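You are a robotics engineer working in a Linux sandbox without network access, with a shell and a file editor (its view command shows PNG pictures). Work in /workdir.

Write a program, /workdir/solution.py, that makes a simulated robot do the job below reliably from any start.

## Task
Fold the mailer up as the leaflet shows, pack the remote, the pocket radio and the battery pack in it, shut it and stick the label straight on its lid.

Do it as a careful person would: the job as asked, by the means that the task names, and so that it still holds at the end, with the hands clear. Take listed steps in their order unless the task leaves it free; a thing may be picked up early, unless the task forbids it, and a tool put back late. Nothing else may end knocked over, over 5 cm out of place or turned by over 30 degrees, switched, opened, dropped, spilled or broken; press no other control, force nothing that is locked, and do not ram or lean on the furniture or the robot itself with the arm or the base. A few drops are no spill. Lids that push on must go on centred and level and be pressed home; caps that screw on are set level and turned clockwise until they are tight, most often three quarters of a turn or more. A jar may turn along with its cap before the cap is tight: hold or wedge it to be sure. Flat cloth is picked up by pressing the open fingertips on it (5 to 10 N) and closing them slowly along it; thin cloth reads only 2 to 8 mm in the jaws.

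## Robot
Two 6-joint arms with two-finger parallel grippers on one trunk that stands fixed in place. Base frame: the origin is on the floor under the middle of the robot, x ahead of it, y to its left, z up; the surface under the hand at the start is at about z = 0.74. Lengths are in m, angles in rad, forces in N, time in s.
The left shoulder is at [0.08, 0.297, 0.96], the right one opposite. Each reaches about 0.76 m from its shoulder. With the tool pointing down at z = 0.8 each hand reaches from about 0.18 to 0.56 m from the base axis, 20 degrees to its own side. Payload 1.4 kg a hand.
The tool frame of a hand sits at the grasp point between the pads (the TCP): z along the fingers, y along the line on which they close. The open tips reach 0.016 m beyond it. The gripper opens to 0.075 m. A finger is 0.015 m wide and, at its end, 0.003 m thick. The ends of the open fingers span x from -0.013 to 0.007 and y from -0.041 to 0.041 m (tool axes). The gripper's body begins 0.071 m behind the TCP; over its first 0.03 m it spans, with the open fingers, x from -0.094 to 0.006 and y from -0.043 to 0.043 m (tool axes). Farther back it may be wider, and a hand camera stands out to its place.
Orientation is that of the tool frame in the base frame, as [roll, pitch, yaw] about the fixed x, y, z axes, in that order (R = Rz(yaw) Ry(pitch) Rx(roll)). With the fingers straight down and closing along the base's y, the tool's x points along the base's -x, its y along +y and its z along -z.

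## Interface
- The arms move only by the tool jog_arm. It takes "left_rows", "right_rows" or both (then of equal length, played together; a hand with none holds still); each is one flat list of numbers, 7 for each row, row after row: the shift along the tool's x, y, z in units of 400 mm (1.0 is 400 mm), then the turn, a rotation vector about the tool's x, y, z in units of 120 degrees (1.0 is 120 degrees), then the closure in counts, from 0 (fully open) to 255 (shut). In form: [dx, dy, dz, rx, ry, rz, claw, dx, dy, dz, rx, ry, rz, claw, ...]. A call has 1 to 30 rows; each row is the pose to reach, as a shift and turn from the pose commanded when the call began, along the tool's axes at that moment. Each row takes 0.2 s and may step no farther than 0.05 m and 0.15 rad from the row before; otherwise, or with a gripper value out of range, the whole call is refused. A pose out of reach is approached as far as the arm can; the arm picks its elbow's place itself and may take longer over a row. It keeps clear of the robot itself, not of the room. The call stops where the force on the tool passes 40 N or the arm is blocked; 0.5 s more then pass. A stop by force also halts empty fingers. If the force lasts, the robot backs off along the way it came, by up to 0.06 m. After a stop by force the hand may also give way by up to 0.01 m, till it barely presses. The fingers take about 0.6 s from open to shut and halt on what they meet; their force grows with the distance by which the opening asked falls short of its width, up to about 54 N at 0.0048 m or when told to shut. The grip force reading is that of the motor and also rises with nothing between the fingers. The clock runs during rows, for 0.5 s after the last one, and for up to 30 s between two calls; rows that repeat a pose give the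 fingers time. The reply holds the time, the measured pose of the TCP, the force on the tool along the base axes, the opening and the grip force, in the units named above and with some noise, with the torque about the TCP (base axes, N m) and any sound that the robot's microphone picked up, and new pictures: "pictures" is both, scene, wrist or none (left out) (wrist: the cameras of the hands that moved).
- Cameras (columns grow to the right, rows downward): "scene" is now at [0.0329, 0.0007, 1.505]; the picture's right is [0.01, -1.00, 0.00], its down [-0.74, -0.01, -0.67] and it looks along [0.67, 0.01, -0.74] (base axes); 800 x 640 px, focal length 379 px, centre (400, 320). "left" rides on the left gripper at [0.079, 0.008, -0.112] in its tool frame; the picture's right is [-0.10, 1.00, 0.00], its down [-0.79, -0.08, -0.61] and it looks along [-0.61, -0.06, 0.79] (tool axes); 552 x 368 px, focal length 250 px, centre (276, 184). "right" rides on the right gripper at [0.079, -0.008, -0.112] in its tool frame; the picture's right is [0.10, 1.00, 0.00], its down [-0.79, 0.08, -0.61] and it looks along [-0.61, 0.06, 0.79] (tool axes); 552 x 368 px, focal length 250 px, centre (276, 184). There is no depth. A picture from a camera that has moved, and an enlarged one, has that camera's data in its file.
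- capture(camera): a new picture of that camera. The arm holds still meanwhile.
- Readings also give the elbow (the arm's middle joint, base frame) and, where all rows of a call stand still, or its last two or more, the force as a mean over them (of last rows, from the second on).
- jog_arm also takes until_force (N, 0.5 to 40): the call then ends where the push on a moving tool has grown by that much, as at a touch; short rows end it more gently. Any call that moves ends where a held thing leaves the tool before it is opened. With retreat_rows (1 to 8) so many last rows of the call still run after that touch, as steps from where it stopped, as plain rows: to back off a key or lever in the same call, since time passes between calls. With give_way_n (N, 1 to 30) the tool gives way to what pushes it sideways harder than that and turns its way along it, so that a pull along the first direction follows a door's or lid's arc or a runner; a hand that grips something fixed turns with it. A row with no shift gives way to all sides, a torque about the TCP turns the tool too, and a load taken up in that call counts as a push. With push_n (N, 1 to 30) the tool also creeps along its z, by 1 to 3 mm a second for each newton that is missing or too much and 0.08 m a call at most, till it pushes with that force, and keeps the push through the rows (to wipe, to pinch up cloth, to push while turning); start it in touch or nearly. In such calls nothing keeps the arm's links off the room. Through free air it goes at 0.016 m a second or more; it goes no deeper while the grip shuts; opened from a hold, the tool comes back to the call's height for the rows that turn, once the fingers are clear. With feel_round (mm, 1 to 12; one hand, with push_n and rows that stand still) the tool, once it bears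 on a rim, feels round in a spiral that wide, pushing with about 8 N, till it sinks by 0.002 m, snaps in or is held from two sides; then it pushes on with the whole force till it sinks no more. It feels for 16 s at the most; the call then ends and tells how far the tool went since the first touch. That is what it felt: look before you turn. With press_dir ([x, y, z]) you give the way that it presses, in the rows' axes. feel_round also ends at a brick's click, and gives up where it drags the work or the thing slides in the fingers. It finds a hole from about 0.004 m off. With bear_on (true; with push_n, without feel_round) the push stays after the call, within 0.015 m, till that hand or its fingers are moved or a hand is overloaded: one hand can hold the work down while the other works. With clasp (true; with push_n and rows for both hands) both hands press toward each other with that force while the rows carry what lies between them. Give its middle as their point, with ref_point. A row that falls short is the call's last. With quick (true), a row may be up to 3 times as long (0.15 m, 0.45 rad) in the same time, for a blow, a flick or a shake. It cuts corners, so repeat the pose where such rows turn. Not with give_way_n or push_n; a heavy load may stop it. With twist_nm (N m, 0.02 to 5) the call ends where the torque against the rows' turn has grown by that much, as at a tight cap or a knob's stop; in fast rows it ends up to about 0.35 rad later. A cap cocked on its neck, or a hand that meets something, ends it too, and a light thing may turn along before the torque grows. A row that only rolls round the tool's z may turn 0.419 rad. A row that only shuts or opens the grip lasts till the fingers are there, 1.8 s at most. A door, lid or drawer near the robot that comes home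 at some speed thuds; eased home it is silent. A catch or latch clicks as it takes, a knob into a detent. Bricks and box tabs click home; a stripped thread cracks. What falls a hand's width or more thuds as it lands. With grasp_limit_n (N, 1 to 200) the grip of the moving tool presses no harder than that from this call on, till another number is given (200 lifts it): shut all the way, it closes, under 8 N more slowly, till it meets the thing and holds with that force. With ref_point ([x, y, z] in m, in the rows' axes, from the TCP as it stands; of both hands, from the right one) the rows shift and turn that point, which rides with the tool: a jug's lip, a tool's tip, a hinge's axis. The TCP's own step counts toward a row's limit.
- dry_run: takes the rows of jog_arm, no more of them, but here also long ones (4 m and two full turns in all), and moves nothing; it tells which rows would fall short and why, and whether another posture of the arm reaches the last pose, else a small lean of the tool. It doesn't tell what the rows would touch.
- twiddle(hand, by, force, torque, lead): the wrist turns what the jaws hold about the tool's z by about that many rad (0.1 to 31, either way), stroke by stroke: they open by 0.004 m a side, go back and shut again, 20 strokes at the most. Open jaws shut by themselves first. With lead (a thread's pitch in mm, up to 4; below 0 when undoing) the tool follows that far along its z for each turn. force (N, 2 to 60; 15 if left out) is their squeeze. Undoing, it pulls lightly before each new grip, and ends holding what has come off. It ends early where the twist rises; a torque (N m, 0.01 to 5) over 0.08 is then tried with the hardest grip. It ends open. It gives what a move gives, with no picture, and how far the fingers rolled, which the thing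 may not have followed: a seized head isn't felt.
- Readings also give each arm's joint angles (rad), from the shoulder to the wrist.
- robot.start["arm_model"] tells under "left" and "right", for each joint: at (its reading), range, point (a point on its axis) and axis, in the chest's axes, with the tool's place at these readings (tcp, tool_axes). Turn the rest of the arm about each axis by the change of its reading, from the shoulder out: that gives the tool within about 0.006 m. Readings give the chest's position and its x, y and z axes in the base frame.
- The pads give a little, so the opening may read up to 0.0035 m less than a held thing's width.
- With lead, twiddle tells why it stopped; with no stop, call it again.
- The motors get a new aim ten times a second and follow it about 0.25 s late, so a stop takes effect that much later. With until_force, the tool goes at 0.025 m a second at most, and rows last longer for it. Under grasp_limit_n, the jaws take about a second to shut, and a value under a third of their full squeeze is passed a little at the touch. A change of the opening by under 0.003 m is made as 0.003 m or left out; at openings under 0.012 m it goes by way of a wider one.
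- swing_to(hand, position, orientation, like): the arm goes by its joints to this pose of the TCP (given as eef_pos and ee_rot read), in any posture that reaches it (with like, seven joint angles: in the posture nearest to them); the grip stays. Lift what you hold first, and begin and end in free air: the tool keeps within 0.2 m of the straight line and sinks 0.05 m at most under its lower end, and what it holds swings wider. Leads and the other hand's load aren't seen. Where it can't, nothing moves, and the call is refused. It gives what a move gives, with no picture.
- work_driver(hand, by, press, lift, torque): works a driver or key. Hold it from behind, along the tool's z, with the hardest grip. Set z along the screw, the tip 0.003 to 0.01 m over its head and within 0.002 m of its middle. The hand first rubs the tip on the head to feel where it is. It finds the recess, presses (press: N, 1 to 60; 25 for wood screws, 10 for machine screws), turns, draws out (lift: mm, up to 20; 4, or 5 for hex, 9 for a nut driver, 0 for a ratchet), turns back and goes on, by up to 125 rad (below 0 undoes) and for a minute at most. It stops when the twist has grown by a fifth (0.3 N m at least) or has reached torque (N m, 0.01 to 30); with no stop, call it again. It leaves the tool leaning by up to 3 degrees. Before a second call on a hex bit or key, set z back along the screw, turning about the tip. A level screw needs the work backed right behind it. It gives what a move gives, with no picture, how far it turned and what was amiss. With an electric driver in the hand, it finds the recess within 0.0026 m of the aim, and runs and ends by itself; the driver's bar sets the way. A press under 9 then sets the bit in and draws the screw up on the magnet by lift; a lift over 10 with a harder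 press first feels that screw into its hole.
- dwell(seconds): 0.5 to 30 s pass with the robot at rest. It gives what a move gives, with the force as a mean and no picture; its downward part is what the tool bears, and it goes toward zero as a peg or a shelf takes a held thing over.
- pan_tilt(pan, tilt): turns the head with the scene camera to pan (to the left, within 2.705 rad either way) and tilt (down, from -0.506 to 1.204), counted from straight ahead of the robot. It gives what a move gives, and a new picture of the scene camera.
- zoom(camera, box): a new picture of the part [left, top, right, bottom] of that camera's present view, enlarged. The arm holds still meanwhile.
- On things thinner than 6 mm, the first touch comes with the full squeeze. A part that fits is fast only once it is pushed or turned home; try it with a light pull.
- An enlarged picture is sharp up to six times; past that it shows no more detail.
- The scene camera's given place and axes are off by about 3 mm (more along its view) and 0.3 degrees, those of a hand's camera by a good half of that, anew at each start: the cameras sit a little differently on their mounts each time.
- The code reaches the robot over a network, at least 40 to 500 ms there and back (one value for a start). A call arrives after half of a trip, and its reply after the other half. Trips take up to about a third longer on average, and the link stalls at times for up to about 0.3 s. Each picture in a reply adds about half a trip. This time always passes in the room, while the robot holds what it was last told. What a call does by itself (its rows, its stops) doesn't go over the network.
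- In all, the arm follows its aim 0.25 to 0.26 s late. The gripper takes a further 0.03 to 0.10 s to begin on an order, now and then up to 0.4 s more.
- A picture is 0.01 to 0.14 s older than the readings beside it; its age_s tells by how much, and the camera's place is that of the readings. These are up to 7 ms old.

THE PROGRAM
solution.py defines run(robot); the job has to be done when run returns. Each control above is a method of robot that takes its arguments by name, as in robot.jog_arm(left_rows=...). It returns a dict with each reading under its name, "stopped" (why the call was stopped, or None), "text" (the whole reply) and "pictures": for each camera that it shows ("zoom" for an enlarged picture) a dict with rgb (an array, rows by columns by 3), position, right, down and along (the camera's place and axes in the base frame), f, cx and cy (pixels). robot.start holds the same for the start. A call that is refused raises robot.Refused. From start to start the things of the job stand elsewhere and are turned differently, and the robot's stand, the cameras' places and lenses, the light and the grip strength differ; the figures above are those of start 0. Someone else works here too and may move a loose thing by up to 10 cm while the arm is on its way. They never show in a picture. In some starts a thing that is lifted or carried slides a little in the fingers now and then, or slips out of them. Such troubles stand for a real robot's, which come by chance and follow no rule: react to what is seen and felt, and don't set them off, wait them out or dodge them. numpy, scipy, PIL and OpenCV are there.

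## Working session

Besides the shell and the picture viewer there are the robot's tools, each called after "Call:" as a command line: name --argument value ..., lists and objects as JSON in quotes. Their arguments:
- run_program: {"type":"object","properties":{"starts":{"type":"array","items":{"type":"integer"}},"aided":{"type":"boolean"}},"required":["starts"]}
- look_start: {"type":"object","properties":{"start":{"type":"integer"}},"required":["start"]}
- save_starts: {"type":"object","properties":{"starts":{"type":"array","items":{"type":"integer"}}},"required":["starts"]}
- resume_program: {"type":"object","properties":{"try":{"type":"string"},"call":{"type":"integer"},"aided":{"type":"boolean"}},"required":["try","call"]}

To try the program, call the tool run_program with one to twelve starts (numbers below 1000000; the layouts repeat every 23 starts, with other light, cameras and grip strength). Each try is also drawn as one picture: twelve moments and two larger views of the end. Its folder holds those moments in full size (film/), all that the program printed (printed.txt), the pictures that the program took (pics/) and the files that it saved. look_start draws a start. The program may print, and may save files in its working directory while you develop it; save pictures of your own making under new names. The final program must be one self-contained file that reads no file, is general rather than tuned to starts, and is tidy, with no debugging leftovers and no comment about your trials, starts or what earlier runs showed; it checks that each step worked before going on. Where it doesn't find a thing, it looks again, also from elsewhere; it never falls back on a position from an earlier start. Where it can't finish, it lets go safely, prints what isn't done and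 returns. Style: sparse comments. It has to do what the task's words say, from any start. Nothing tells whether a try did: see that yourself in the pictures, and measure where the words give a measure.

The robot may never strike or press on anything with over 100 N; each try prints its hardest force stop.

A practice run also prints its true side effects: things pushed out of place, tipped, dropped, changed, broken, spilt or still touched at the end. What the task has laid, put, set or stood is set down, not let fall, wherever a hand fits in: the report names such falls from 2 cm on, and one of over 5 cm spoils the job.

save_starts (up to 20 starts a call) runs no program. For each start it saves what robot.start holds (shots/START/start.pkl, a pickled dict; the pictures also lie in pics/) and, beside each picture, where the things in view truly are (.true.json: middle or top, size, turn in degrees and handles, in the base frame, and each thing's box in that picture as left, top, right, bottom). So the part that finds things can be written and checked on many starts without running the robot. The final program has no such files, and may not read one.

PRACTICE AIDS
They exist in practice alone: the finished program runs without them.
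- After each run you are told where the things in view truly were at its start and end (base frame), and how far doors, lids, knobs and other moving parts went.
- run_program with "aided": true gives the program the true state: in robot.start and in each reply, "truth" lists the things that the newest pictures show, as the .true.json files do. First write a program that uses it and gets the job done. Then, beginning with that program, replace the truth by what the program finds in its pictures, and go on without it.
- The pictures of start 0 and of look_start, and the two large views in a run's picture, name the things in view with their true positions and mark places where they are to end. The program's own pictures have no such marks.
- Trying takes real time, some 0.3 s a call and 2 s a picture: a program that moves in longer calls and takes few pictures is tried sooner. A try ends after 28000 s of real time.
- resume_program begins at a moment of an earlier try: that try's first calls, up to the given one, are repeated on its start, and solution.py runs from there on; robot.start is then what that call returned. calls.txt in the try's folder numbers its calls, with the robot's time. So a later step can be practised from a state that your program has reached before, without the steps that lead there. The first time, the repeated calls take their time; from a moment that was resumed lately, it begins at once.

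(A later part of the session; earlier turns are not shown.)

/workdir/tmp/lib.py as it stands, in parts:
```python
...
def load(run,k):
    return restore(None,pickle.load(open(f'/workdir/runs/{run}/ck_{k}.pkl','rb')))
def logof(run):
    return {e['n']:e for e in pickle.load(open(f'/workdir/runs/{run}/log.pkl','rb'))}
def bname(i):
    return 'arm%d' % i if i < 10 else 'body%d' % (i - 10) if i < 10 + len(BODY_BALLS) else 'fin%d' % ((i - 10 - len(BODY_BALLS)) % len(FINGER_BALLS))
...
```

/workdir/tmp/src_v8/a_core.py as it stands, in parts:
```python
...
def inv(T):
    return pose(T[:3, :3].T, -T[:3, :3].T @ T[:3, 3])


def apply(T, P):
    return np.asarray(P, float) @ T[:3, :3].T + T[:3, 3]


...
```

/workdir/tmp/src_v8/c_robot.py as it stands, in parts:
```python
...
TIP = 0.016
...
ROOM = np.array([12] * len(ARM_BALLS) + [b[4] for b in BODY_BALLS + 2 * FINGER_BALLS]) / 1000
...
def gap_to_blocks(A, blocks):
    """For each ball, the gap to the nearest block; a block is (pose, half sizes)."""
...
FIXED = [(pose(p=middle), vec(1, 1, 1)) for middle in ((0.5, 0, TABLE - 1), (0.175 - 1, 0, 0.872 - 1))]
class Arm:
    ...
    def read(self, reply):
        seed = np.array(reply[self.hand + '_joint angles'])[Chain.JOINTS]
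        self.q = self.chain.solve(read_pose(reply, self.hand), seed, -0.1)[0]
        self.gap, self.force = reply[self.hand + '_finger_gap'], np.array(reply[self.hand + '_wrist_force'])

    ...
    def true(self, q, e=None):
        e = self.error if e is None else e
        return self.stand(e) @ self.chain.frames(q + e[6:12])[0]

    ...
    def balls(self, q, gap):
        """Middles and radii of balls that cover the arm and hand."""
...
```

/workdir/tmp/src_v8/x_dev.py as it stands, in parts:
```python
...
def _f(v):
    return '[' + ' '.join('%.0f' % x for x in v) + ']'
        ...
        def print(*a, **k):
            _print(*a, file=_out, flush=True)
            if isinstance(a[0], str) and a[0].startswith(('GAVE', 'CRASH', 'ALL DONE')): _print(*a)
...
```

```bash
cd /workdir; sed -n '/^def overfold_back/,/^def [a-z_]*(/p' src/g_fold.py; for s in 54 62; do echo "=== $s"; W=210 tmp/st.sh 062_start$s 3 5 | head -75; done
```

```text
def overfold_back(job):
    """Draw the lid over by its far end, where that takes little force; slide down to the back wall and press that till its crease has set."""
    bot, left, right = job.bot, job.left, job.right
    start, deeper = job.angles['back'] - 12, np.clip(job.angles['wingL'] - 10, 0, 22)
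    slopes = np.maximum((start, start + 22, 82, 105, 135, 128, 128), start + 12 * np.arange(7).clip(0, 3))

    def at(k, *values):
        return np.interp(k, range(7), values)

    def radius(k):
        return at(k, 140, 145, 185, 210, 200, 130, 56)

    def tip(k, turn, tilt, roll, angle=None):
        point = behind_back(at(k, deeper - 118, deeper - 104, -60, -58, -55, -40, -25), angle or at(k, *slopes), radius(k), 3)
        azimuth = at(k, 22, 15, 0, -8, -15, -20, -25) + turn * np.clip(k / 2 - 0.7, 0, 1)
        return job.tool(point, azimuth, at(k, 58, 60, 60, tilt - 2, tilt - 12, 38, 30), at(k, -90, -90, *[roll] * 5))

    def press(k, force, angle=None, drag=0.0):
        slope = angle or at(k, *slopes)
        inward_push = job.way(at(k, 0, 1.5, 1.5, 0, 0, 0, 0), 0, 0)
        return tip(k, *option, angle), force * (job.normal('back', back=slope) + drag * job.normal('back', back=slope + 90)) + inward_push

    def reached():
        _, y, z = job.tip_of(left) - vec(0, 64, 1.5)
        return np.hypot(y, z), 180 - np.degrees(np.arctan2(z, -y) - np.arcsin(4 / max(np.hypot(y, z), 20)))
    ks, after = np.arange(0, 6.1, 0.5), ((6, 153), (6, 140), (5.5, 125), (4.8, 110), (3.6, 95), (2.6, 82))
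    states = [{'back': max(start + 12, at(k, *slopes) + 3)} for k in ks] + [{'back': min(angle + 6, 153)} for _, angle in after]
    option, swept = choose(job, left, lambda *o: [tip(k, *o) for k in ks] + [tip(k, *o, angle) for k, angle in after],
                           ((0, 8, -8, 16, -16), (58, 50, 65), (-90, -60, -120, -30)), states, name='the lid')
    hold_down(job, right, (205, 195), (10, -10), (180, 165, 195, 150), swept, states[:-5], OPEN, (35, 20, 10, 42), (0, 180),
              first=(shifted(tip(0, *option), job.way(-0.05, 0, 0)), SHUT))
    bot.move({left: [left.pressing(*press(k, min(k, 2))) for k in ks[:9]]}, speed=0.12)
    say(job, left, f'over {reached()}')
    for k in (4.4, 4.85, 5.2, 5.5, 5.7, 5.9, 6, 6, 6, 6):
        bot.steer({left: press(k, 450 / radius(k), drag=0.6)}, speed=0.08)
        say(job, left, f'slide {radius(k):.0f} {_f(reached())} trim {_f(left.trim * 1e3)}')
        if k == 6 and reached()[0] < 61:
            break
    for angle in (140, 150, 156, 156, 156, 156):
        bot.steer({left: press(6, 9, angle)}, 0.6, speed=0.05, rest=5 * (angle > 150))
        say(job, left, f'pressed {_f(reached())} trim {_f(left.trim * 1e3)}')
    bot.move({left: [tip(k, *option, angle) for k, angle in after[1:]]})
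    let_go(job, right)
    job.look(failed={'back': start + 12, 'bearL': 0, 'bearR': 0, 'wingL': 25}, back=92, bearL=-30, bearR=-30, lid=0, front=job.angles['front'])
    if job.angles['front'] < 38:
        raise_front(job, left, 1)


def raise_front(job, arm, passes):
=== 54
== STEP 3 crease the back wall
 choose the lid l [25.0, 0.4] room 4 slack 0.48
 ! 92 jog_arm ['stopped in row 4 (right hand): the force on the tool passed its limit at 40 N (
crease the back wall: a hand met something
101 LOOK15 share 0.88 at [410 -6 -88] moved [-4 -0 0] err [1 -5 -0] back:-1/nan | 
 choose the lid l [20.0, 0.4] room 6 slack 0.33
104 seesaw r [28 -116 2] aim [33 -115 -7] F [-2 1 10] (408 -1 -88 t10) front=10
106 under l [-102 213 42] aim [-103 218 46] F [-1 -3 -0] (409 -2 -88 t4) front=15
 choose a place to hold the mailer r [0.0, 25.0, 140.0, 45.0, -60.0] room 15 slack 0.92
108 hold r [2 26 2] aim [47 -41 -69] F [6 -7 19] (409 -1 -88) wingL=8 back=6
109 lifted l [-99 27 172] aim [-94 17 175] F [-1 4 -0] (409 -1 -88) back=93 wingL=16 lid=7
113 LOOK16 share 0.87 at [411 -6 -88] moved [0 -0 -0] err [1 -5 -0] back:45/44 | back=44 wingL=10 lid=1
== STEP 4 raise the front wall
 choose the front wall l [20.0, 35.0, 20.0] room 10 slack 0.81
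 choose a place to hold the mailer r [70.0, 0.0, 180.0, 20.0, 0.0] room -1 slack 0.91 arm:-1@0/fin13 front:-1@5/fin12
116 hold r [73 -3 3] aim [94 -32 -38] F [2 -3 21] (410 -1 -88) 
118 front 86 l [-35 -25 70] aim [-32 3 88] F [-1 -5 2] (412 0 -89) front=91
122 LOOK17 share 0.81 at [413 -5 -90] moved [3 1 -1] err [1 -5 -1] front:50/51 | front=51
 choose the front wall l [20.0, 35.0, 20.0] room 11 slack 0.88
 choose a place to hold the mailer r [70.0, 32.0, 180.0, 28.0, 0.0] room 7 slack 0.93
125 hold r [74 31 3] aim [101 -5 -46] F [1 1 20] (412 0 -89) 
127 front 140 l [-33 17 56] aim [-41 20 44] F [-3 -8 8] (414 1 -90) front=138 fearR=-5 fearL=-5
131 LOOK18 share 0.81 at [414 -3 -91] moved [1 2 -1] err [0 -4 -1] front:79/80 | front=80 fearL=-1 fearR=-1
== STEP 5 raise the back wall
 choose the lid l [8.0, 58.0, -30.0] room -8 slack 0.36 wingL:-8@2/fin9 flap:-2@4/fin11
 choose a place to hold the mailer r [205.0, -10.0, 150.0, 42.0, 0.0] room 7 slack 0.74
 ! 134 jog_arm ['stopped in row 4 (right hand): the force on the tool passed its limit at 44 N (
raise the back wall: a hand met something
143 LOOK19 share 0.89 at [415 -3 -90] moved [0 -0 0] err [1 -4 -0] back:44/nan | 
 choose the lid l [8.0, 58.0, -30.0] room -7 slack 0.36 wingL:-7@3/fin12 flap:-3@4/fin11
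 choose a place to hold the mailer r [205.0, -10.0, 150.0, 42.0, 0.0] room 6 slack 0.75
 ! 146 jog_arm ['stopped in row 4 (right hand): the force on the tool passed its limit at 47 N (
raise the back wall: a hand met something
155 LOOK20 share 0.89 at [415 -3 -90] moved [-0 -0 -0] err [1 -4 -0] back:44/nan | 
 choose the lid l [8.0, 58.0, -30.0] room -8 slack 0.36 wingL:-8@3/fin12 flap:-3@4/fin11
 choose a place to hold the mailer r [205.0, -10.0, 150.0, 42.0, 0.0] room 6 slack 0.75
 ! 158 jog_arm ['stopped in row 4 (right hand): the force on the tool passed its limit at 44 N (
raise the back wall: a hand met something
167 LOOK21 share 0.89 at [415 -3 -90] moved [-0 0 0] err [1 -4 -0] back:44/nan | 
 choose the lid l [8.0, 58.0, -30.0] room -8 slack 0.36 wingL:-8@3/fin12 flap:-3@4/fin11
 choose a place to hold the mailer r [205.0, -10.0, 150.0, 42.0, 0.0] room 6 slack 0.75
 ! 170 jog_arm ['stopped in row 4 (right hand): the force on the tool passed its limit at 44 N (
raise the back wall: a hand met something
179 LOOK22 share 0.89 at [415 -3 -90] moved [-0 -0 0] err [1 -4 -0] back:44/nan | 
 choose the lid l [8.0, 58.0, -30.0] room -8 slack 0.36 wingL:-8@3/fin12 flap:-3@4/fin11
 choose a place to hold the mailer r [205.0, -10.0, 150.0, 42.0, 0.0] room 6 slack 0.75
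 ! 181 jog_arm ['stopped in row 20 (right hand): the force on the tool passed its limit at 40 N (
raise the back wall: a hand met something
190 LOOK23 share 0.89 at [415 -3 -90] moved [-0 0 -0] err [1 -4 -0] back:44/nan | 
 choose the lid l [8.0, 58.0, -30.0] room -9 slack 0.36 wingL:-9@3/fin12 flap:-3@4/fin11
 choose a place to hold the mailer r [205.0, -10.0, 150.0, 42.0, 0.0] room 6 slack 0.75
 ! 193 jog_arm ['stopped in row 6 (right hand): the force on the tool passed its limit at 42 N (
raise the back wall: a hand met something
GAVE UP raise the back wall ['insist:2496']
=== 62
== STEP 3 crease the back wall
 choose the lid l [35.0, 0.4] room -0 slack 0.36 wingL:-0@0/fin9
108 seesaw r [30 -115 3] aim [38 -115 -13] F [1 1 7] (399 125 -93 t2) front=2
110 under l [-106 223 49] aim [-104 222 49] F [-1 0 -0] (399 124 -93) front=10
 choose a place to hold the mailer r [0.0, 18.0, 140.0, 35.0, -60.0] room 13 slack 1.14
112 hold r [3 14 2] aim [60 -31 -73] F [0 -1 17] (399 124 -93) 
113 lifted l [-90 29 173] aim [-89 27 174] F [-2 6 -2] (399 124 -93) 
117 LOOK21 share 0.86 at [396 130 -93] moved [-0 -1 -1] err [-4 6 -0] back:1/-0 | 
crease the back wall: 29 degrees short
122 down 22 [ 33.277 -138.347 2.284] l [-35 -101 7] aim [-34 -101 6] F [0 -0 2] (400 124 -93) 
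125 squeezed 0.066 6.3 [ 47.222 -128.064 1.883] l [-48 -95 3] aim [-65 -122 -20] F [0 1 22] (403 126 -94) 
126 lifted 19 0.059 16.2 [ 46.395 -122.840 22.953] l [-47 -94 14] aim [-60 -88 -15] F [1 -4 19] (403 126 -94) front=31
127 lifted 30 0.059 16.0 [ 46.532 -118.312 32.316] l [-47 -91 19] aim [-58 -72 -18] F [1 -6 16] (403 126 -94) front=40
128 lifted 40 0.059 15.2 [ 46.237 -110.855 41.193] l [-46 -87 23] aim [-55 -55 -26] F [1 -8 18] (403 126 -94) front=51
129 waited 0.059 l [-46 -87 23] aim [-55 -55 -26] F [1 -4 18] (403 126 -94) 
133 LOOK22 share 0.86 at [401 132 -93] moved [2 2 -0] err [-3 6 1] front:25/26 | front=26
 choose the lid l [35.0, 0.4] room -1 slack 0.23 wingL:-1@0/fin9
136 seesaw r [29 -114 4] aim [38 -115 -14] F [-6 1 7] (404 126 -94 t2) front=2
138 under l [-101 214 49] aim [-104 221 55] F [2 -6 0] (404 126 -94) front=12
 choose a place to hold the mailer r [0.0, 18.0, 140.0, 35.0, -60.0] room 14 slack 1.12
140 hold r [2 14 2] aim [60 -30 -73] F [6 -3 16] (404 126 -94) 
141 lifted l [-87 27 173] aim [-89 28 174] F [-0 -1 1] (404 126 -94) 
145 LOOK23 share 0.87 at [401 131 -93] moved [-0 -1 -0] err [-3 5 1] back:1/-0 | 
crease the back wall: 29 degrees short
slide {'left': array([-0.14 , -0.06 , 0.003]), 'right': array([ 0.2 , -0.02 , 0.003])} 3 [0.382 0.13 ] -90.0
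148 down l [-140 -60 3] aim [-140 -61 -5] F [-2 2 7] (404 126 -94) 
148 down r [202 -23 2] aim [205 -24 -10] F [-3 2 6] (404 126 -94) 
149 slid lag [-17.135 -0.337 -0.193] l [-135 -69 3] aim [-132 -77 -3] F [1 -0 4] (398 124 -93) 
149 slid lag [5.059 1.829 0.575 ] r [205 -25 2] aim [203 -8 -7] F [1 -6 4] (398 124 -93) 
151 LOOK24 share 0.87 at [395 129 -93] moved [11 -1 -2] err [-3 5 0] | 
slide {'left': array([-0.14 , -0.06 , 0.003]), 'right': array([ 0.2 , -0.02 , 0.003])} 3 [0.382 0.13 ] -90.0
154 down l [-141 -61 3] aim [-140 -61 -5] F [1 -1 7] (398 124 -93) 
154 down r [200 -22 2] aim [205 -24 -10] F [-3 4 8] (398 124 -93) 
155 slid lag [-10.797 -0.429 -0.048] l [-139 -67 3] aim [-141 -65 -3] F [1 -3 5] (394 123 -93) 
155 slid lag [6.210 2.002 0.875] r [202 -24 2] aim [199 -6 -7] F [2 -5 5] (394 123 -93) 
157 LOOK25 share 0.88 at [391 128 -92] moved [8 -2 -2] err [-3 5 1] | 
162 down 22 [ 32.439 -139.173 2.154] l [-34 -102 7] aim [-34 -101 6] F [-0 -1 6] (394 123 -93) 
165 squeezed 0.065 5.0 [ 47.235 -126.746 1.839] l [-48 -94 3] aim [-66 -121 -19] F [1 -1 22] (400 124 -93) 
166 lifted 20 0.059 16.7 [ 46.826 -122.108 22.84 ] l [-47 -94 14] aim [-60 -87 -15] F [1 -4 18] (400 124 -93) front=33
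167 lifted 31 0.059 16.2 [ 46.576 -116.627 32.986] l [-47 -90 19] aim [-57 -69 -18] F [3 -6 17] (400 124 -93) front=44
168 lifted 42 0.059 14.4 [ 46.486 -108.721 42.687] l [-47 -86 24] aim [-54 -53 -28] F [1 -6 17] (400 124 -93) front=55
169 waited 0.059 l [-47 -85 24] aim [-54 -53 -28] F [1 -3 17] (400 124 -93) 
 ! 170 jog_arm ['stopped in row 3 (left hand): the held thing left the tool; 
175 LOOK26 share 0.85 at [399 129 -93] moved [3 1 -1] err [-3 5 -0] front:28/29 | front=29
 choose the lid l [35.0, 0.4] room -0 slack 0.33 wingL:-0@0/fin9
178 seesaw r [28 -113 4] aim [38 -115 -13] F [-6 2 6] (403 124 -93 t2) front=2
180 under l [-100 211 46] aim [-104 220 57] F [3 -6 -0] (403 124 -93) front=12
 choose a place to hold the mailer r [0.0, 18.0, 140.0, 35.0, -60.0] room 14 slack 1.14
182 hold r [3 15 2] aim [60 -31 -73] F [1 -2 18] (403 124 -93) 
183 lifted l [-90 28 175] aim [-89 28 174] F [1 2 -0] (403 124 -93) 
187 LOOK27 share 0.89 at [400 129 -93] moved [0 0 0] err [-3 5 -0] back:2/0 | 
crease the back wall: 28 degrees short
slide {'left': array([-0.14 , -0.06 , 0.003]), 'right': array([ 0.2 , -0.02 , 0.003])} 3 [0.382 0.13 ] -90.000
190 down l [-140 -62 3] aim [-140 -61 -5] F [-1 -1 8] (403 124 -93) 
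190 down r [201 -21 2] aim [205 -24 -10] F [2 -3 8] (403 124 -93) 
191 slid lag [-13.055 -1.284 -0.206] l [-139 -71 3] aim [-143 -74 -3] F [2 -1 4] (396 123 -93) 
191 slid lag [5.348 3.079 0.559] r [203 -26 2] aim [199 -9 -7] F [1 -4 4] (396 123 -93) 
193 LOOK28 share 0.89 at [393 129 -92] moved [9 -1 -2] err [-3 6 1] | 
 choose the lid l [35.0, 0.4] room -1 slack 0.42 wingL:-1@0/fin9
196 seesaw r [29 -115 3] aim [37 -115 -13] F [2 -1 7] (396 123 -93 t4) front=4
198 under l [-108 222 40] aim [-104 223 46] F [0 -2 -0] (396 121 -93 t4) front=12
 choose a place to hold the mailer r [0.0, 18.0, 140.0, 35.0, -60.0] room 15 slack 1.15
200 hold r [2 15 2] aim [60 -31 -72] F [-1 -1 17] (396 120 -94) wingL=8 back=5
201 lifted l [-98 36 172] aim [-89 27 174] F [-0 2 -4] (396 120 -94) wingL=37 back=86 lid=7
205 LOOK29 share 0.85 at [393 126 -93] moved [0 -3 -1] err [-3 6 1] back:42/40 wingL:10/18 | wingL=18 back=40 lid=1
== STEP 4 raise the front wall
 choose the front wall l [20.0, 35.0, 20.0] room 10 slack 0.43
 choose a place to hold the mailer r [70.0, 0.0, 180.0, 20.0, 0.0] room -1 slack 0.94 arm:-1@0/fin13 front:-1@5/fin12
208 hold r [73 -1 2] aim [116 -32 -51] F [0 0 17] (396 120 -94) 
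210 front 86 l [-35 -28 67] aim [-30 7 91] F [0 -6 -2] (398 121 -95) front=89
214 LOOK30 share 0.86 at [396 126 -94] moved [2 0 -1] err [-3 5 1] front:48/49 | front=49
 choose the front wall l [20.0, 35.0, 20.0] room 11 slack 0.53
 choose a place to hold the mailer r [70.0, 32.0, 180.0, 28.0, 0.0] room 7 slack 1.03
217 hold r [74 32 2] aim [124 -6 -59] F [2 -2 19] (399 121 -95) 
219 front 140 l [-35 12 52] aim [-36 22 49] F [-1 -6 7] (400 121 -95) front=138 fearR=-5 fearL=-5
```

```bash
cd /workdir; cat tmp/lib.py; sed -n '/^def hold_down/,/^def [a-z_]*(/p;/^def let_go/,/^def [a-z_]*(/p;/^def raise_back/,/^def [a-z_]*(/p;/^def behind_back/,/^def [a-z_]*(/p' src/g_fold.py src/f_slide.py src/f_plan.py; ls runs/062_start54 runs/062_start62 | grep -v "^v" | tr '\n' ' '; grep -E "^ ! " runs/062_start54/log.txt | cut -c1-400
```

```text
import glob,pickle,sys,time
exec(''.join(open(f).read() for f in sorted(glob.glob('/workdir/src/[a-w]_*.py'))))
np.set_printoptions(precision=4,suppress=True,linewidth=170)
def mk(cls,d):
    o=cls.__new__(cls); o.__dict__.update(d); return o
def sheet(ims,cols,size,name='/workdir/tmp/v.png'):
    S=[cv2.resize(np.ascontiguousarray(i),size,interpolation=cv2.INTER_AREA) for i in ims]; S=[s if s.ndim==3 else np.dstack([s]*3) for s in S]; S+=[0*S[0]]*(-len(S)%cols)
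    cv2.imwrite(name,np.vstack([np.hstack(S[i:i+cols]) for i in range(0,len(S),cols)])[...,::-1])
exec(open('/workdir/src/x_dev.py').read())
def load(run,k):
    return restore(None,pickle.load(open(f'/workdir/runs/{run}/ck_{k}.pkl','rb')))
def logof(run):
    return {e['n']:e for e in pickle.load(open(f'/workdir/runs/{run}/log.pkl','rb'))}
def bname(i):
    return 'arm%d' % i if i < 10 else 'body%d' % (i - 10) if i < 10 + len(BODY_BALLS) else 'fin%d' % ((i - 10 - len(BODY_BALLS)) % len(FINGER_BALLS))
def pairs(A,B,n=4):
    d=np.linalg.norm(A[:,None,:3]-B[None,:,:3],axis=2)-A[:,None,3]-B[None,:,3]
    return ' '.join('%s-%s:%.0f'%(bname(i),bname(j),d[i,j]*1e3) for i,j in zip(*np.unravel_index(np.argsort(d,axis=None)[:n],d.shape)))
def hold_down(job, arm, xs, ys, azimuths, avoid, states, claw=SHUT, tilts=(35, 20, 45, 10), rolls=(0, 180, -30, 30, -60, 60, -90, 90), first=None, z=CARD * 1000, force=17):
    """Press the card on the table, clear of the other hand's stroke; that hand goes to `first` meanwhile."""
    def stroke(x, y, *turn):
        return [inward(job, arm, (x, y, z + 2), *turn)] * len(states)
    option, _ = choose(job, arm, stroke, (xs, ys, azimuths, tilts, rolls), states, gap_for(claw), avoid, 'a place to hold the mailer')
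    arm.held = stroke(*option)[0]
    go_both(job, {arm: (shifted(arm.held, 0.025 * UP), claw), **({other(job, arm): first} if first else {})})
    job.bot.move({arm: [shifted(arm.held, h * UP) for h in (0.008, 0.003, -0.001)] + [arm.pressing(arm.held, -f * UP) for f in (2.5, 4, force)]}, speed=0.1)
    say(job, arm, 'hold')


def let_go(job, arm, lift=0.025):
def let_go(job, arm, lift=0.025):
    job.bot.move({arm: [arm.held, shifted(arm.held, lift * UP)]})


def clamp_pose(job, arm, out, z, stands):
def behind_back(x, angle, r, out=0):
    """A point on the outer face of the back wall and lid, r from the crease."""
    return x, 64 + r * cos(angle) + out * sin(angle), r * sin(angle) - out * cos(angle)


def raise_back(job):
def raise_back(job):
    """The right hand rocks the blank on its front crease; the left gets under the lid's wing and lifts."""
    bot, left, right = job.bot, job.left, job.right

    def pad(angle, azimuth, twist, x=-120):
        return by_finger(job, job.tool(behind_back(x, angle, 150), azimuth, 60 + min(angle, 30) / 4, twist * angle - 90), 0.075, (0, 0, -1))
    need_front_crease(job)
    low = np.clip(job.angles['front'] / 3, 5, 11)
    arc = (low, 20, 35, 60, 80, 95)
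    option, swept = choose(job, left, lambda *o: [pad(a, *o) for a in arc] + [shifted(pad(low, *o, -175), 0.02 * UP), pad(32, *o, -185)],
                           ((25, 30, 20, 35, 42), (0.4, 0.3, 0.5, 0.2, 0)), [{'back': a + 9} for a in arc], 0.075, name='the lid')
    right.held = job.tool((30, -110, 5), 90, 0, -90)
    go_both(job, {left: (shifted(pad(low, *option, -175), 0.02 * UP), OPEN), right: (shifted(right.held, 0.05 * UP), SHUT)})
    bot.move({right: [shifted(right.held, 0.007 * UP), right.pressing(right.held, -6 * UP)]}, speed=0.1)
    say(job, right, 'seesaw')
    bot.move({left: [pad(low, *option, -175), pad(low, *option)]})
    let_go(job, right, 0.06)
    say(job, left, 'under')
    hold_down(job, right, (0, 20, 40), (25, 18), (160, 140, 180, 120), swept, [{'back': a + 5} for a in arc])
    bot.move({left: [left.pressing(pad(a, *option), job.way(1, 0, 0) + 3 * job.normal('back', back=a)) for a in (18, 30, 45, 60, 75, 85, 95)]}, speed=0.1)
    say(job, left, 'lifted')
    bot.wait(3)
    bot.move({left: [pad(a, *option) for a in (75, 60, 45, 35)] + [pad(32, *option, -185)]})
    let_go(job, right)
    job.angles['wingL'] += 8
    job.look(back=48)


def overfold_back(job):
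runs/062_start54: calls.txt ck_1.pkl ck_2.pkl ck_3.pkl ck_4.pkl ck_5.pkl film film.png log.pkl log.txt pics printed.txt sheet0.jpg sheet1.jpg solution.py  runs/062_start62: calls.txt ck_1.pkl ck_2.pkl ck_3.pkl ck_4.pkl ck_5.pkl film film.png log.pkl log.txt pics printed.txt sheet0.jpg sheet1.jpg sheet2.jpg solution.py 
```

```bash
cd /workdir; cat > tmp/d1.py <<'E'
exec(open('tmp/lib.py').read())
run='062_start54'
L=logof(run); job=load(run,5); a=job.right
print(job.things.keys())
for ns in (range(132,136),range(144,148),range(179,183),range(90,94)):
  for i in ns:
    if i not in L: continue
    e=L[i]; q=e['right']['q']; b=a.balls(q,0.075)
    g={n:round(gap_to_blocks(b,[bl]).min()*1e3) for n,bl in list(job.things.items())+list(enumerate(FIXED))}
    print(i,e['name'],q.round(2),e['right']['aim_q'].round(2),_f(apply(a.true(q),[0,0,TIP])*1e3),_f(apply(inv(job.B)@a.true(q),[0,0,TIP])*1e3),e['right']['F'],(e['stopped'] or '')[:30],g)
E
python3 tmp/d1.py; sed -n 130,136p runs/062_start54/calls.txt | cut -c1-300
```

```text
dict_keys(['wall', 'leaflet', 'feeder', 'remote', 'battery pack', 'radio'])
132 jog_arm [ 0.43  0.81  1.53  0.68  1.15 -1.04] [ 0.44  0.79  1.53  0.68  1.16 -1.05] [445 -75 764] [72 31 24] [ 0.8 -0.8 -1.7]  {'wall': 370, 'leaflet': 222, 'feeder': 36, 'remote': 463, 'battery pack': 360, 'radio': 402, 0: 22, 1: 205}
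133 jog_arm [ 0.07  0.42  2.29  0.03  0.99 -0.77] [ 0.07  0.43  2.3   0.02  1.01 -0.77] [404 -204 776] [201 -8 36] [-10.9   0.6  11.9]  {'wall': 280, 'leaflet': 304, 'feeder': 23, 'remote': 597, 'battery pack': 502, 'radio': 532, 0: 33, 1: 130}
134 jog_arm [ 0.07  0.41  2.31 -0.    0.97 -0.77] [ 0.07  0.59  2.35 -0.01  1.12 -0.79] [403 -202 776] [199 -10 36] [ 0.4 -0.3  2. ] stopped in row 4 (right hand): {'wall': 281, 'leaflet': 307, 'feeder': 25, 'remote': 595, 'battery pack': 500, 'radio': 531, 0: 33, 1: 128}
135 jog_arm [ 0.07  0.42  2.31 -0.01  0.98 -0.77] [ 0.07  0.41  2.31 -0.    0.97 -0.77] [404 -202 776] [199 -9 36] [-1.4 -0.3  4.1]  {'wall': 282, 'leaflet': 307, 'feeder': 25, 'remote': 595, 'battery pack': 500, 'radio': 531, 0: 33, 1: 129}
144 jog_arm [-0.62 -0.12  1.89  1.43  1.61  0.11] [-0.63 -0.11  1.87  1.45  1.61  0.09] [202 -419 978] [418 -209 238] [-0.6  0.9 -1.5]  {'wall': 119, 'leaflet': 502, 'feeder': 237, 'remote': 851, 'battery pack': 770, 'radio': 771, 0: 238, 1: 106}
145 jog_arm [ 0.07  0.41  2.29  0.05  1.   -0.78] [ 0.07  0.43  2.3   0.02  1.01 -0.78] [404 -207 779] [204 -9 39] [-9.1 -0.2 14.6]  {'wall': 278, 'leaflet': 305, 'feeder': 23, 'remote': 599, 'battery pack': 504, 'radio': 535, 0: 36, 1: 129}
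146 jog_arm [ 0.07  0.41  2.31  0.02  0.98 -0.77] [ 0.07  0.59  2.35 -0.    1.12 -0.79] [401 -203 776] [200 -11 36] [-1.2  0.1  2.6] stopped in row 4 (right hand): {'wall': 281, 'leaflet': 308, 'feeder': 26, 'remote': 596, 'battery pack': 501, 'radio': 532, 0: 32, 1: 127}
147 jog_arm [ 0.07  0.41  2.31  0.01  0.98 -0.77] [ 0.07  0.41  2.31  0.02  0.98 -0.77] [403 -202 776] [199 -10 36] [-2.  -0.2  2.7]  {'wall': 281, 'leaflet': 307, 'feeder': 25, 'remote': 596, 'battery pack': 501, 'radio': 531, 0: 33, 1: 128}
180 jog_arm [-0.63 -0.13  1.9   1.43  1.61  0.1 ] [-0.63 -0.11  1.87  1.45  1.61  0.09] [199 -418 976] [417 -212 236] [ 0.8  0.6 -1.3]  {'wall': 118, 'leaflet': 504, 'feeder': 239, 'remote': 851, 'battery pack': 770, 'radio': 770, 0: 237, 1: 105}
181 jog_arm [ 0.07  0.4   2.28  0.08  1.02 -0.79] [ 0.07  0.43  2.3   0.02  1.01 -0.78] [403 -209 781] [206 -10 41] [-0.2 -0.2 -0.8] stopped in row 20 (right hand) {'wall': 277, 'leaflet': 305, 'feeder': 24, 'remote': 599, 'battery pack': 506, 'radio': 535, 0: 38, 1: 128}
182 jog_arm [ 0.07  0.4   2.28  0.08  1.02 -0.79] [ 0.07  0.4   2.28  0.08  1.02 -0.79] [403 -209 781] [207 -10 41] [-0.5 -0.5  0.5]  {'wall': 276, 'leaflet': 305, 'feeder': 24, 'remote': 599, 'battery pack': 507, 'radio': 536, 0: 38, 1: 128}
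90 jog_arm [ 0.88  0.66  1.64  0.9   1.61 -0.67] [ 0.88  0.66  1.64  0.91  1.6  -0.67] [306 -39 792] [37 -108 52] [-3.3 -4.8 -0.4]  {'wall': 424, 'leaflet': 380, 'feeder': 219, 'remote': 385, 'battery pack': 305, 'radio': 320, 0: 52, 1: 63}
91 jog_arm [ 0.89  0.67  1.64  0.9   1.61 -0.67] [ 0.88  0.66  1.64  0.91  1.6  -0.67] [306 -38 792] [36 -108 52] [-0.6 -1.6  0.2]  {'wall': 424, 'leaflet': 381, 'feeder': 220, 'remote': 384, 'battery pack': 304, 'radio': 320, 0: 52, 1: 63}
92 jog_arm [ 0.89  0.76  1.68  0.77  1.61 -0.67] [ 0.88  0.79  1.7   0.74  1.59 -0.67] [303 -39 746] [37 -111 6] [-1.  -0.7  1.4] stopped in row 4 (right hand): {'wall': 439, 'leaflet': 382, 'feeder': 202, 'remote': 365, 'battery pack': 291, 'radio': 301, 0: 6, 1: 61}
93 jog_arm [ 0.89  0.76  1.68  0.77  1.61 -0.67] [ 0.89  0.76  1.68  0.77  1.61 -0.67] [304 -40 746] [38 -111 6] [ 0.3 -0.1  1.7]  {'wall': 439, 'leaflet': 381, 'feeder': 202, 'remote': 365, 'battery pack': 291, 'radio': 301, 0: 6, 1: 61}
130 274.1 s jog_arm
131 274.3 s zoom
132 282.1 s jog_arm
133 284.5 s jog_arm
134 285.9 s jog_arm
135 286.8 s jog_arm
136 287.6 s jog_arm
```

```bash
cd /workdir; cat >> tmp/d1.py <<'E'
print(job.things['feeder'], job.places['label'][:3,3], ROOM[:14])
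e=L[134]; q=e['right']['q']; b=a.balls(q,0.075)
g=gap_to_blocks(b,[job.things['feeder']]); o=np.argsort(g)[:6]; print([(bname(i),_f(b[i]*1e3),round(g[i]*1e3)) for i in o])
print(b[:10]*1e3)
E
python3 tmp/d1.py | tail -22; ls runs/062_start54/film; grep -n "feeder" src/*.py | cut -c1-220; sed -n 1,106p src/c_robot.py
```

```text
180 jog_arm [-0.63 -0.13  1.9   1.43  1.61  0.1 ] [-0.63 -0.11  1.87  1.45  1.61  0.09] [199 -418 976] [417 -212 236] [ 0.8  0.6 -1.3]  {'wall': 118, 'leaflet': 504, 'feeder': 239, 'remote': 851, 'battery pack': 770, 'radio': 770, 0: 237, 1: 105}
181 jog_arm [ 0.07  0.4   2.28  0.08  1.02 -0.79] [ 0.07  0.43  2.3   0.02  1.01 -0.78] [403 -209 781] [206 -10 41] [-0.2 -0.2 -0.8] stopped in row 20 (right hand) {'wall': 277, 'leaflet': 305, 'feeder': 24, 'remote': 599, 'battery pack': 506, 'radio': 535, 0: 38, 1: 128}
182 jog_arm [ 0.07  0.4   2.28  0.08  1.02 -0.79] [ 0.07  0.4   2.28  0.08  1.02 -0.79] [403 -209 781] [207 -10 41] [-0.5 -0.5  0.5]  {'wall': 276, 'leaflet': 305, 'feeder': 24, 'remote': 599, 'battery pack': 507, 'radio': 536, 0: 38, 1: 128}
90 jog_arm [ 0.88  0.66  1.64  0.9   1.61 -0.67] [ 0.88  0.66  1.64  0.91  1.6  -0.67] [306 -39 792] [37 -108 52] [-3.3 -4.8 -0.4]  {'wall': 424, 'leaflet': 380, 'feeder': 219, 'remote': 385, 'battery pack': 305, 'radio': 320, 0: 52, 1: 63}
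91 jog_arm [ 0.89  0.67  1.64  0.9   1.61 -0.67] [ 0.88  0.66  1.64  0.91  1.6  -0.67] [306 -38 792] [36 -108 52] [-0.6 -1.6  0.2]  {'wall': 424, 'leaflet': 381, 'feeder': 220, 'remote': 384, 'battery pack': 304, 'radio': 320, 0: 52, 1: 63}
92 jog_arm [ 0.89  0.76  1.68  0.77  1.61 -0.67] [ 0.88  0.79  1.7   0.74  1.59 -0.67] [303 -39 746] [37 -111 6] [-1.  -0.7  1.4] stopped in row 4 (right hand): {'wall': 439, 'leaflet': 382, 'feeder': 202, 'remote': 365, 'battery pack': 291, 'radio': 301, 0: 6, 1: 61}
93 jog_arm [ 0.89  0.76  1.68  0.77  1.61 -0.67] [ 0.89  0.76  1.68  0.77  1.61 -0.67] [304 -40 746] [38 -111 6] [ 0.3 -0.1  1.7]  {'wall': 439, 'leaflet': 381, 'feeder': 202, 'remote': 365, 'battery pack': 291, 'radio': 301, 0: 6, 1: 61}
(array([[-0.6078,  0.7941,  0.    ,  0.4824],
       [-0.7941, -0.6078,  0.    , -0.3424],
       [ 0.    ,  0.    ,  1.    ,  0.7775],
       [ 0.    ,  0.    ,  0.    ,  1.    ]]), array([0.06  , 0.059 , 0.0375])) [ 0.461 -0.326  0.815] [0.012 0.012 0.012 0.012 0.012 0.012 0.012 0.012 0.012 0.012 0.008 0.008 0.008 0.008]
[('fin12', '[425 -262 824 11]', 25), ('fin15', '[422 -274 839 13]', 26), ('fin9', '[426 -251 808 8]', 34), ('fin11', '[435 -246 842 11]', 35), ('fin8', '[433 -238 822 8]', 36), ('fin6', '[428 -241 794 5]', 41)]
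[[ 166.164  -294.3606 1202.1322   55.    ]
 [ 235.0933 -290.8664 1172.7632   40.    ]
 [ 265.7442 -289.4771 1126.238    36.    ]
 [ 288.1926 -288.5388 1076.0365   36.    ]
 [ 308.6002 -287.6858 1030.3988   38.    ]
 [ 319.7711 -287.3031  988.291    47.    ]
 [ 365.6098 -284.9232  980.3804   35.    ]
 [ 409.2854 -282.6882  966.2224   42.    ]
 [ 358.6294 -280.2597  931.1456   36.    ]
 [ 371.4432 -257.7243  904.7455   32.    ]]
00_0s.png
01_19s.png
02_42s.png
03_64s.png
04_87s.png
05_110s.png
06_139s.png
07_173s.png
08_216s.png
09_273s.png
10_342s.png
11_421s.png
src/e_survey.py:135:            self.things['feeder'] = F @ pose(p=(0, 0.027, -FEEDER[2] / 2)), FEEDER / 2
src/e_survey.py:146:        shun = [self.things[n] for n in ('leaflet', 'feeder')[:1 + (name != 'label')] if n in self.things and self.things[n][1][0] < 0.5]
src/f_slide.py:16:    """Where the blank is folded: as far left as the feeder asks, and short of the leaflet."""
src/f_slide.py:18:        return all(outline_gap(station(job, y, margin), [job.things['feeder']]).min() > room for margin, room in ((0.145, 0.045), (0.1, 0.03)))
src/f_slide.py:26:    obstacles = FIXED[1:] + [job.things[n] for n in ('feeder', 'leaflet', 'wall')]
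src/f_slide.py:59:    free = gap_to_blocks(np.concatenate([P + 0.07 * UP, np.full(P.shape[:2] + (1,), 0.075)], 2), [job.things['feeder']]) > 0
src/k_run.py:16:def feeder_room(job, poses, gap):
src/k_run.py:17:    """For each pose of the right hand, the room that the feeder leaves it."""
src/k_run.py:19:    return (gap_to_blocks(balls, [job.things['feeder']]) - np.maximum(ROOM, 0)).min(1)
src/k_run.py:25:    return feeder_room(job, under, 0).max() > 0.012 and feeder_room(job, [job.tool((130, 108, 21), 190, 42, 135)], 0)[0] > 0.004
src/k_run.py:30:    return all(feeder_room(job, [side_pose(job, job.right, *stage, -25, 20)], stage[2])[0] > 0.003 for stage in firsts)


# ---------------------------------------------------------------- the robot
TABLE = 0.74
TIP = 0.016
OPEN, SHUT = 0, 255
STIFFNESS = vec(80, 80, 80, 15, 10, 10)
EASY = vec(0, 0.3, 1.5, 1.2, 1.57, 0)
LAG = vec(2.8, 6.0, 5.0, 2.6, 3.6, 3.8) / 1000


class Trouble(Exception):
    pass


def claw_for(gap):
    return float(np.clip(255 * (1 - gap / 0.075), 0, 255))


def gap_for(claw):
    return 0.075 * (1 - claw / SHUT)


def tool_at(tip, along, x_hint):
    """Tool pose with the shut fingertips at tip, the fingers along `along` and the camera toward x_hint."""
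    z = unit(along)
    x = unit(x_hint - z * (z @ x_hint))
    return pose(np.array([x, np.cross(z, x), z]).T, tip - TIP * z)


def heading(azimuth, tilt):
    """Unit vector that leans from straight down by tilt toward azimuth (degrees)."""
    a, t = rad(azimuth), rad(tilt)
    return vec(np.sin(t) * np.cos(a), np.sin(t) * np.sin(a), -np.cos(t))


def shifted(T, d):
    return pose(T[:3, :3], T[:3, 3] + d)


def touching(T, normal):
    """Back a pose off a face, so that a corner of the shut fingertips is on it rather than their middle."""
    return shifted(T, -normal * (abs(normal @ T[:3, :2]) @ vec(0.0065, 0.0025)))


def hand_hulls(gap):
    """Convex pieces of the gripper, in the tool frame."""
    def slabs(*cuts):
        return np.array([(x, y, z) for z, xs, ys in cuts for x in xs for y in ys]) / 1000
    h, out = 500 * gap, []
    for s in (-1, 1):
        cuts = [(15, (-6, 6.5), (s * h, s * (h + 2.5))), (-15, (-35, 7), (s * h, s * (h + 8))),
                (-58, (-78, 7), (s * (h + 3), s * (h + 27))), (-76, (-94, 7), (s * (h + 3), s * (h + 27)))]
        out += [slabs(*cuts[:2]), slabs(*cuts[1:])]
    return out + [slabs((-68, (-94, 7), (-45, 45)), (-98, (-94, 7), (-45, 45))),
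                  slabs((-98, (-92, -15), (-29, 29)), (-160, (-73, -15), (-29, 29))),
                  slabs((-117, (-15, 75), (-12, 12)), (-127, (-15, 75), (-12, 12))),
                  slabs((-104, (72, 100), (-20, 20)), (-136, (72, 100), (-20, 20)))]


# Balls that cover an arm stretched ahead: link, x, z, radius (mm).
STRETCHED = vec(0, 0, np.pi / 2, 0, np.pi / 2, 0)
ARM_BALLS = np.array([(2, 80, 1224, 55), (2, 135, 1275, 40), (2, 190, 1284, 36), (2, 245, 1284, 36), (2, 295, 1284, 38),
                      (2, 338, 1277, 47), (3, 366, 1313, 35), (3, 399, 1345, 42), (4, 408, 1284, 36), (5, 445, 1284, 32)])


FINGER_BALLS = [(x, y, z, r, room) for xs, y, z, r, room in (
    ((-3, 3.5), 1.5, 12, 3.5, -99), ((-13, 3), 2.5, 2, 4, -99), ((-26, -12, 2.5), 4, -12, 5, -3), ((-39, -20, 0), 7, -28, 7.5, 0),
    ((-55, -30, -4), 12, -47, 11, 4), ((-76, -42, -6), 15, -66, 13, 8)) for x in xs]
BODY_BALLS = ([(x, y, -83, 16, 8) for x in (-80, -55, -31, -7) for y in (-31, 31)] + [(-44, 0, -120, 30, 8)]
              + [(x, 0, -120, r, 8) for x, r in ((5, 13), (30, 12), (55, 12), (86, 22))])
# The clearance that each ball should have while the fingertips work.
ROOM = np.array([12] * len(ARM_BALLS) + [b[4] for b in BODY_BALLS + 2 * FINGER_BALLS]) / 1000


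def hand_balls(gap):
    fingers = [(x, s * (500 * gap + y), z, r) for s in (-1, 1) for x, y, z, r, _ in FINGER_BALLS]
    return np.array([b[:4] for b in BODY_BALLS] + fingers) / 1000


def balls_at(T, points, radius):
    return np.c_[apply(T, points), np.broadcast_to(radius, len(points))]


def gap_to_balls(A, B):
    """For each ball of A, the gap to the nearest ball of B."""
    B = B.reshape(-1, 4)
    d = (A[..., :3] ** 2).sum(-1)[..., None] + (B[:, :3] ** 2).sum(1) - 2 * A[..., :3] @ B[:, :3].T
    return (np.sqrt(np.maximum(d, 0)) - B[:, 3]).min(-1) - A[..., 3]


def gap_to_blocks(A, blocks):
    """For each ball, the gap to the nearest block; a block is (pose, half sizes)."""
    gap = np.full(A.shape[:-1], np.inf)
    for T, half in blocks:
        d = abs((A[..., :3] - T[:3, 3]) @ T[:3, :3]) - half
        gap = np.minimum(gap, np.sqrt((np.maximum(d, 0) ** 2).sum(-1)) + np.minimum(d.max(-1), 0))
    return gap - A[..., 3]


# The table and the robot's own stand.
FIXED = [(pose(p=middle), vec(1, 1, 1)) for middle in ((0.5, 0, TABLE - 1), (0.175 - 1, 0, 0.872 - 1))]


class Arm:
    """One arm, with a model of how its true pose differs from its readings."""
```

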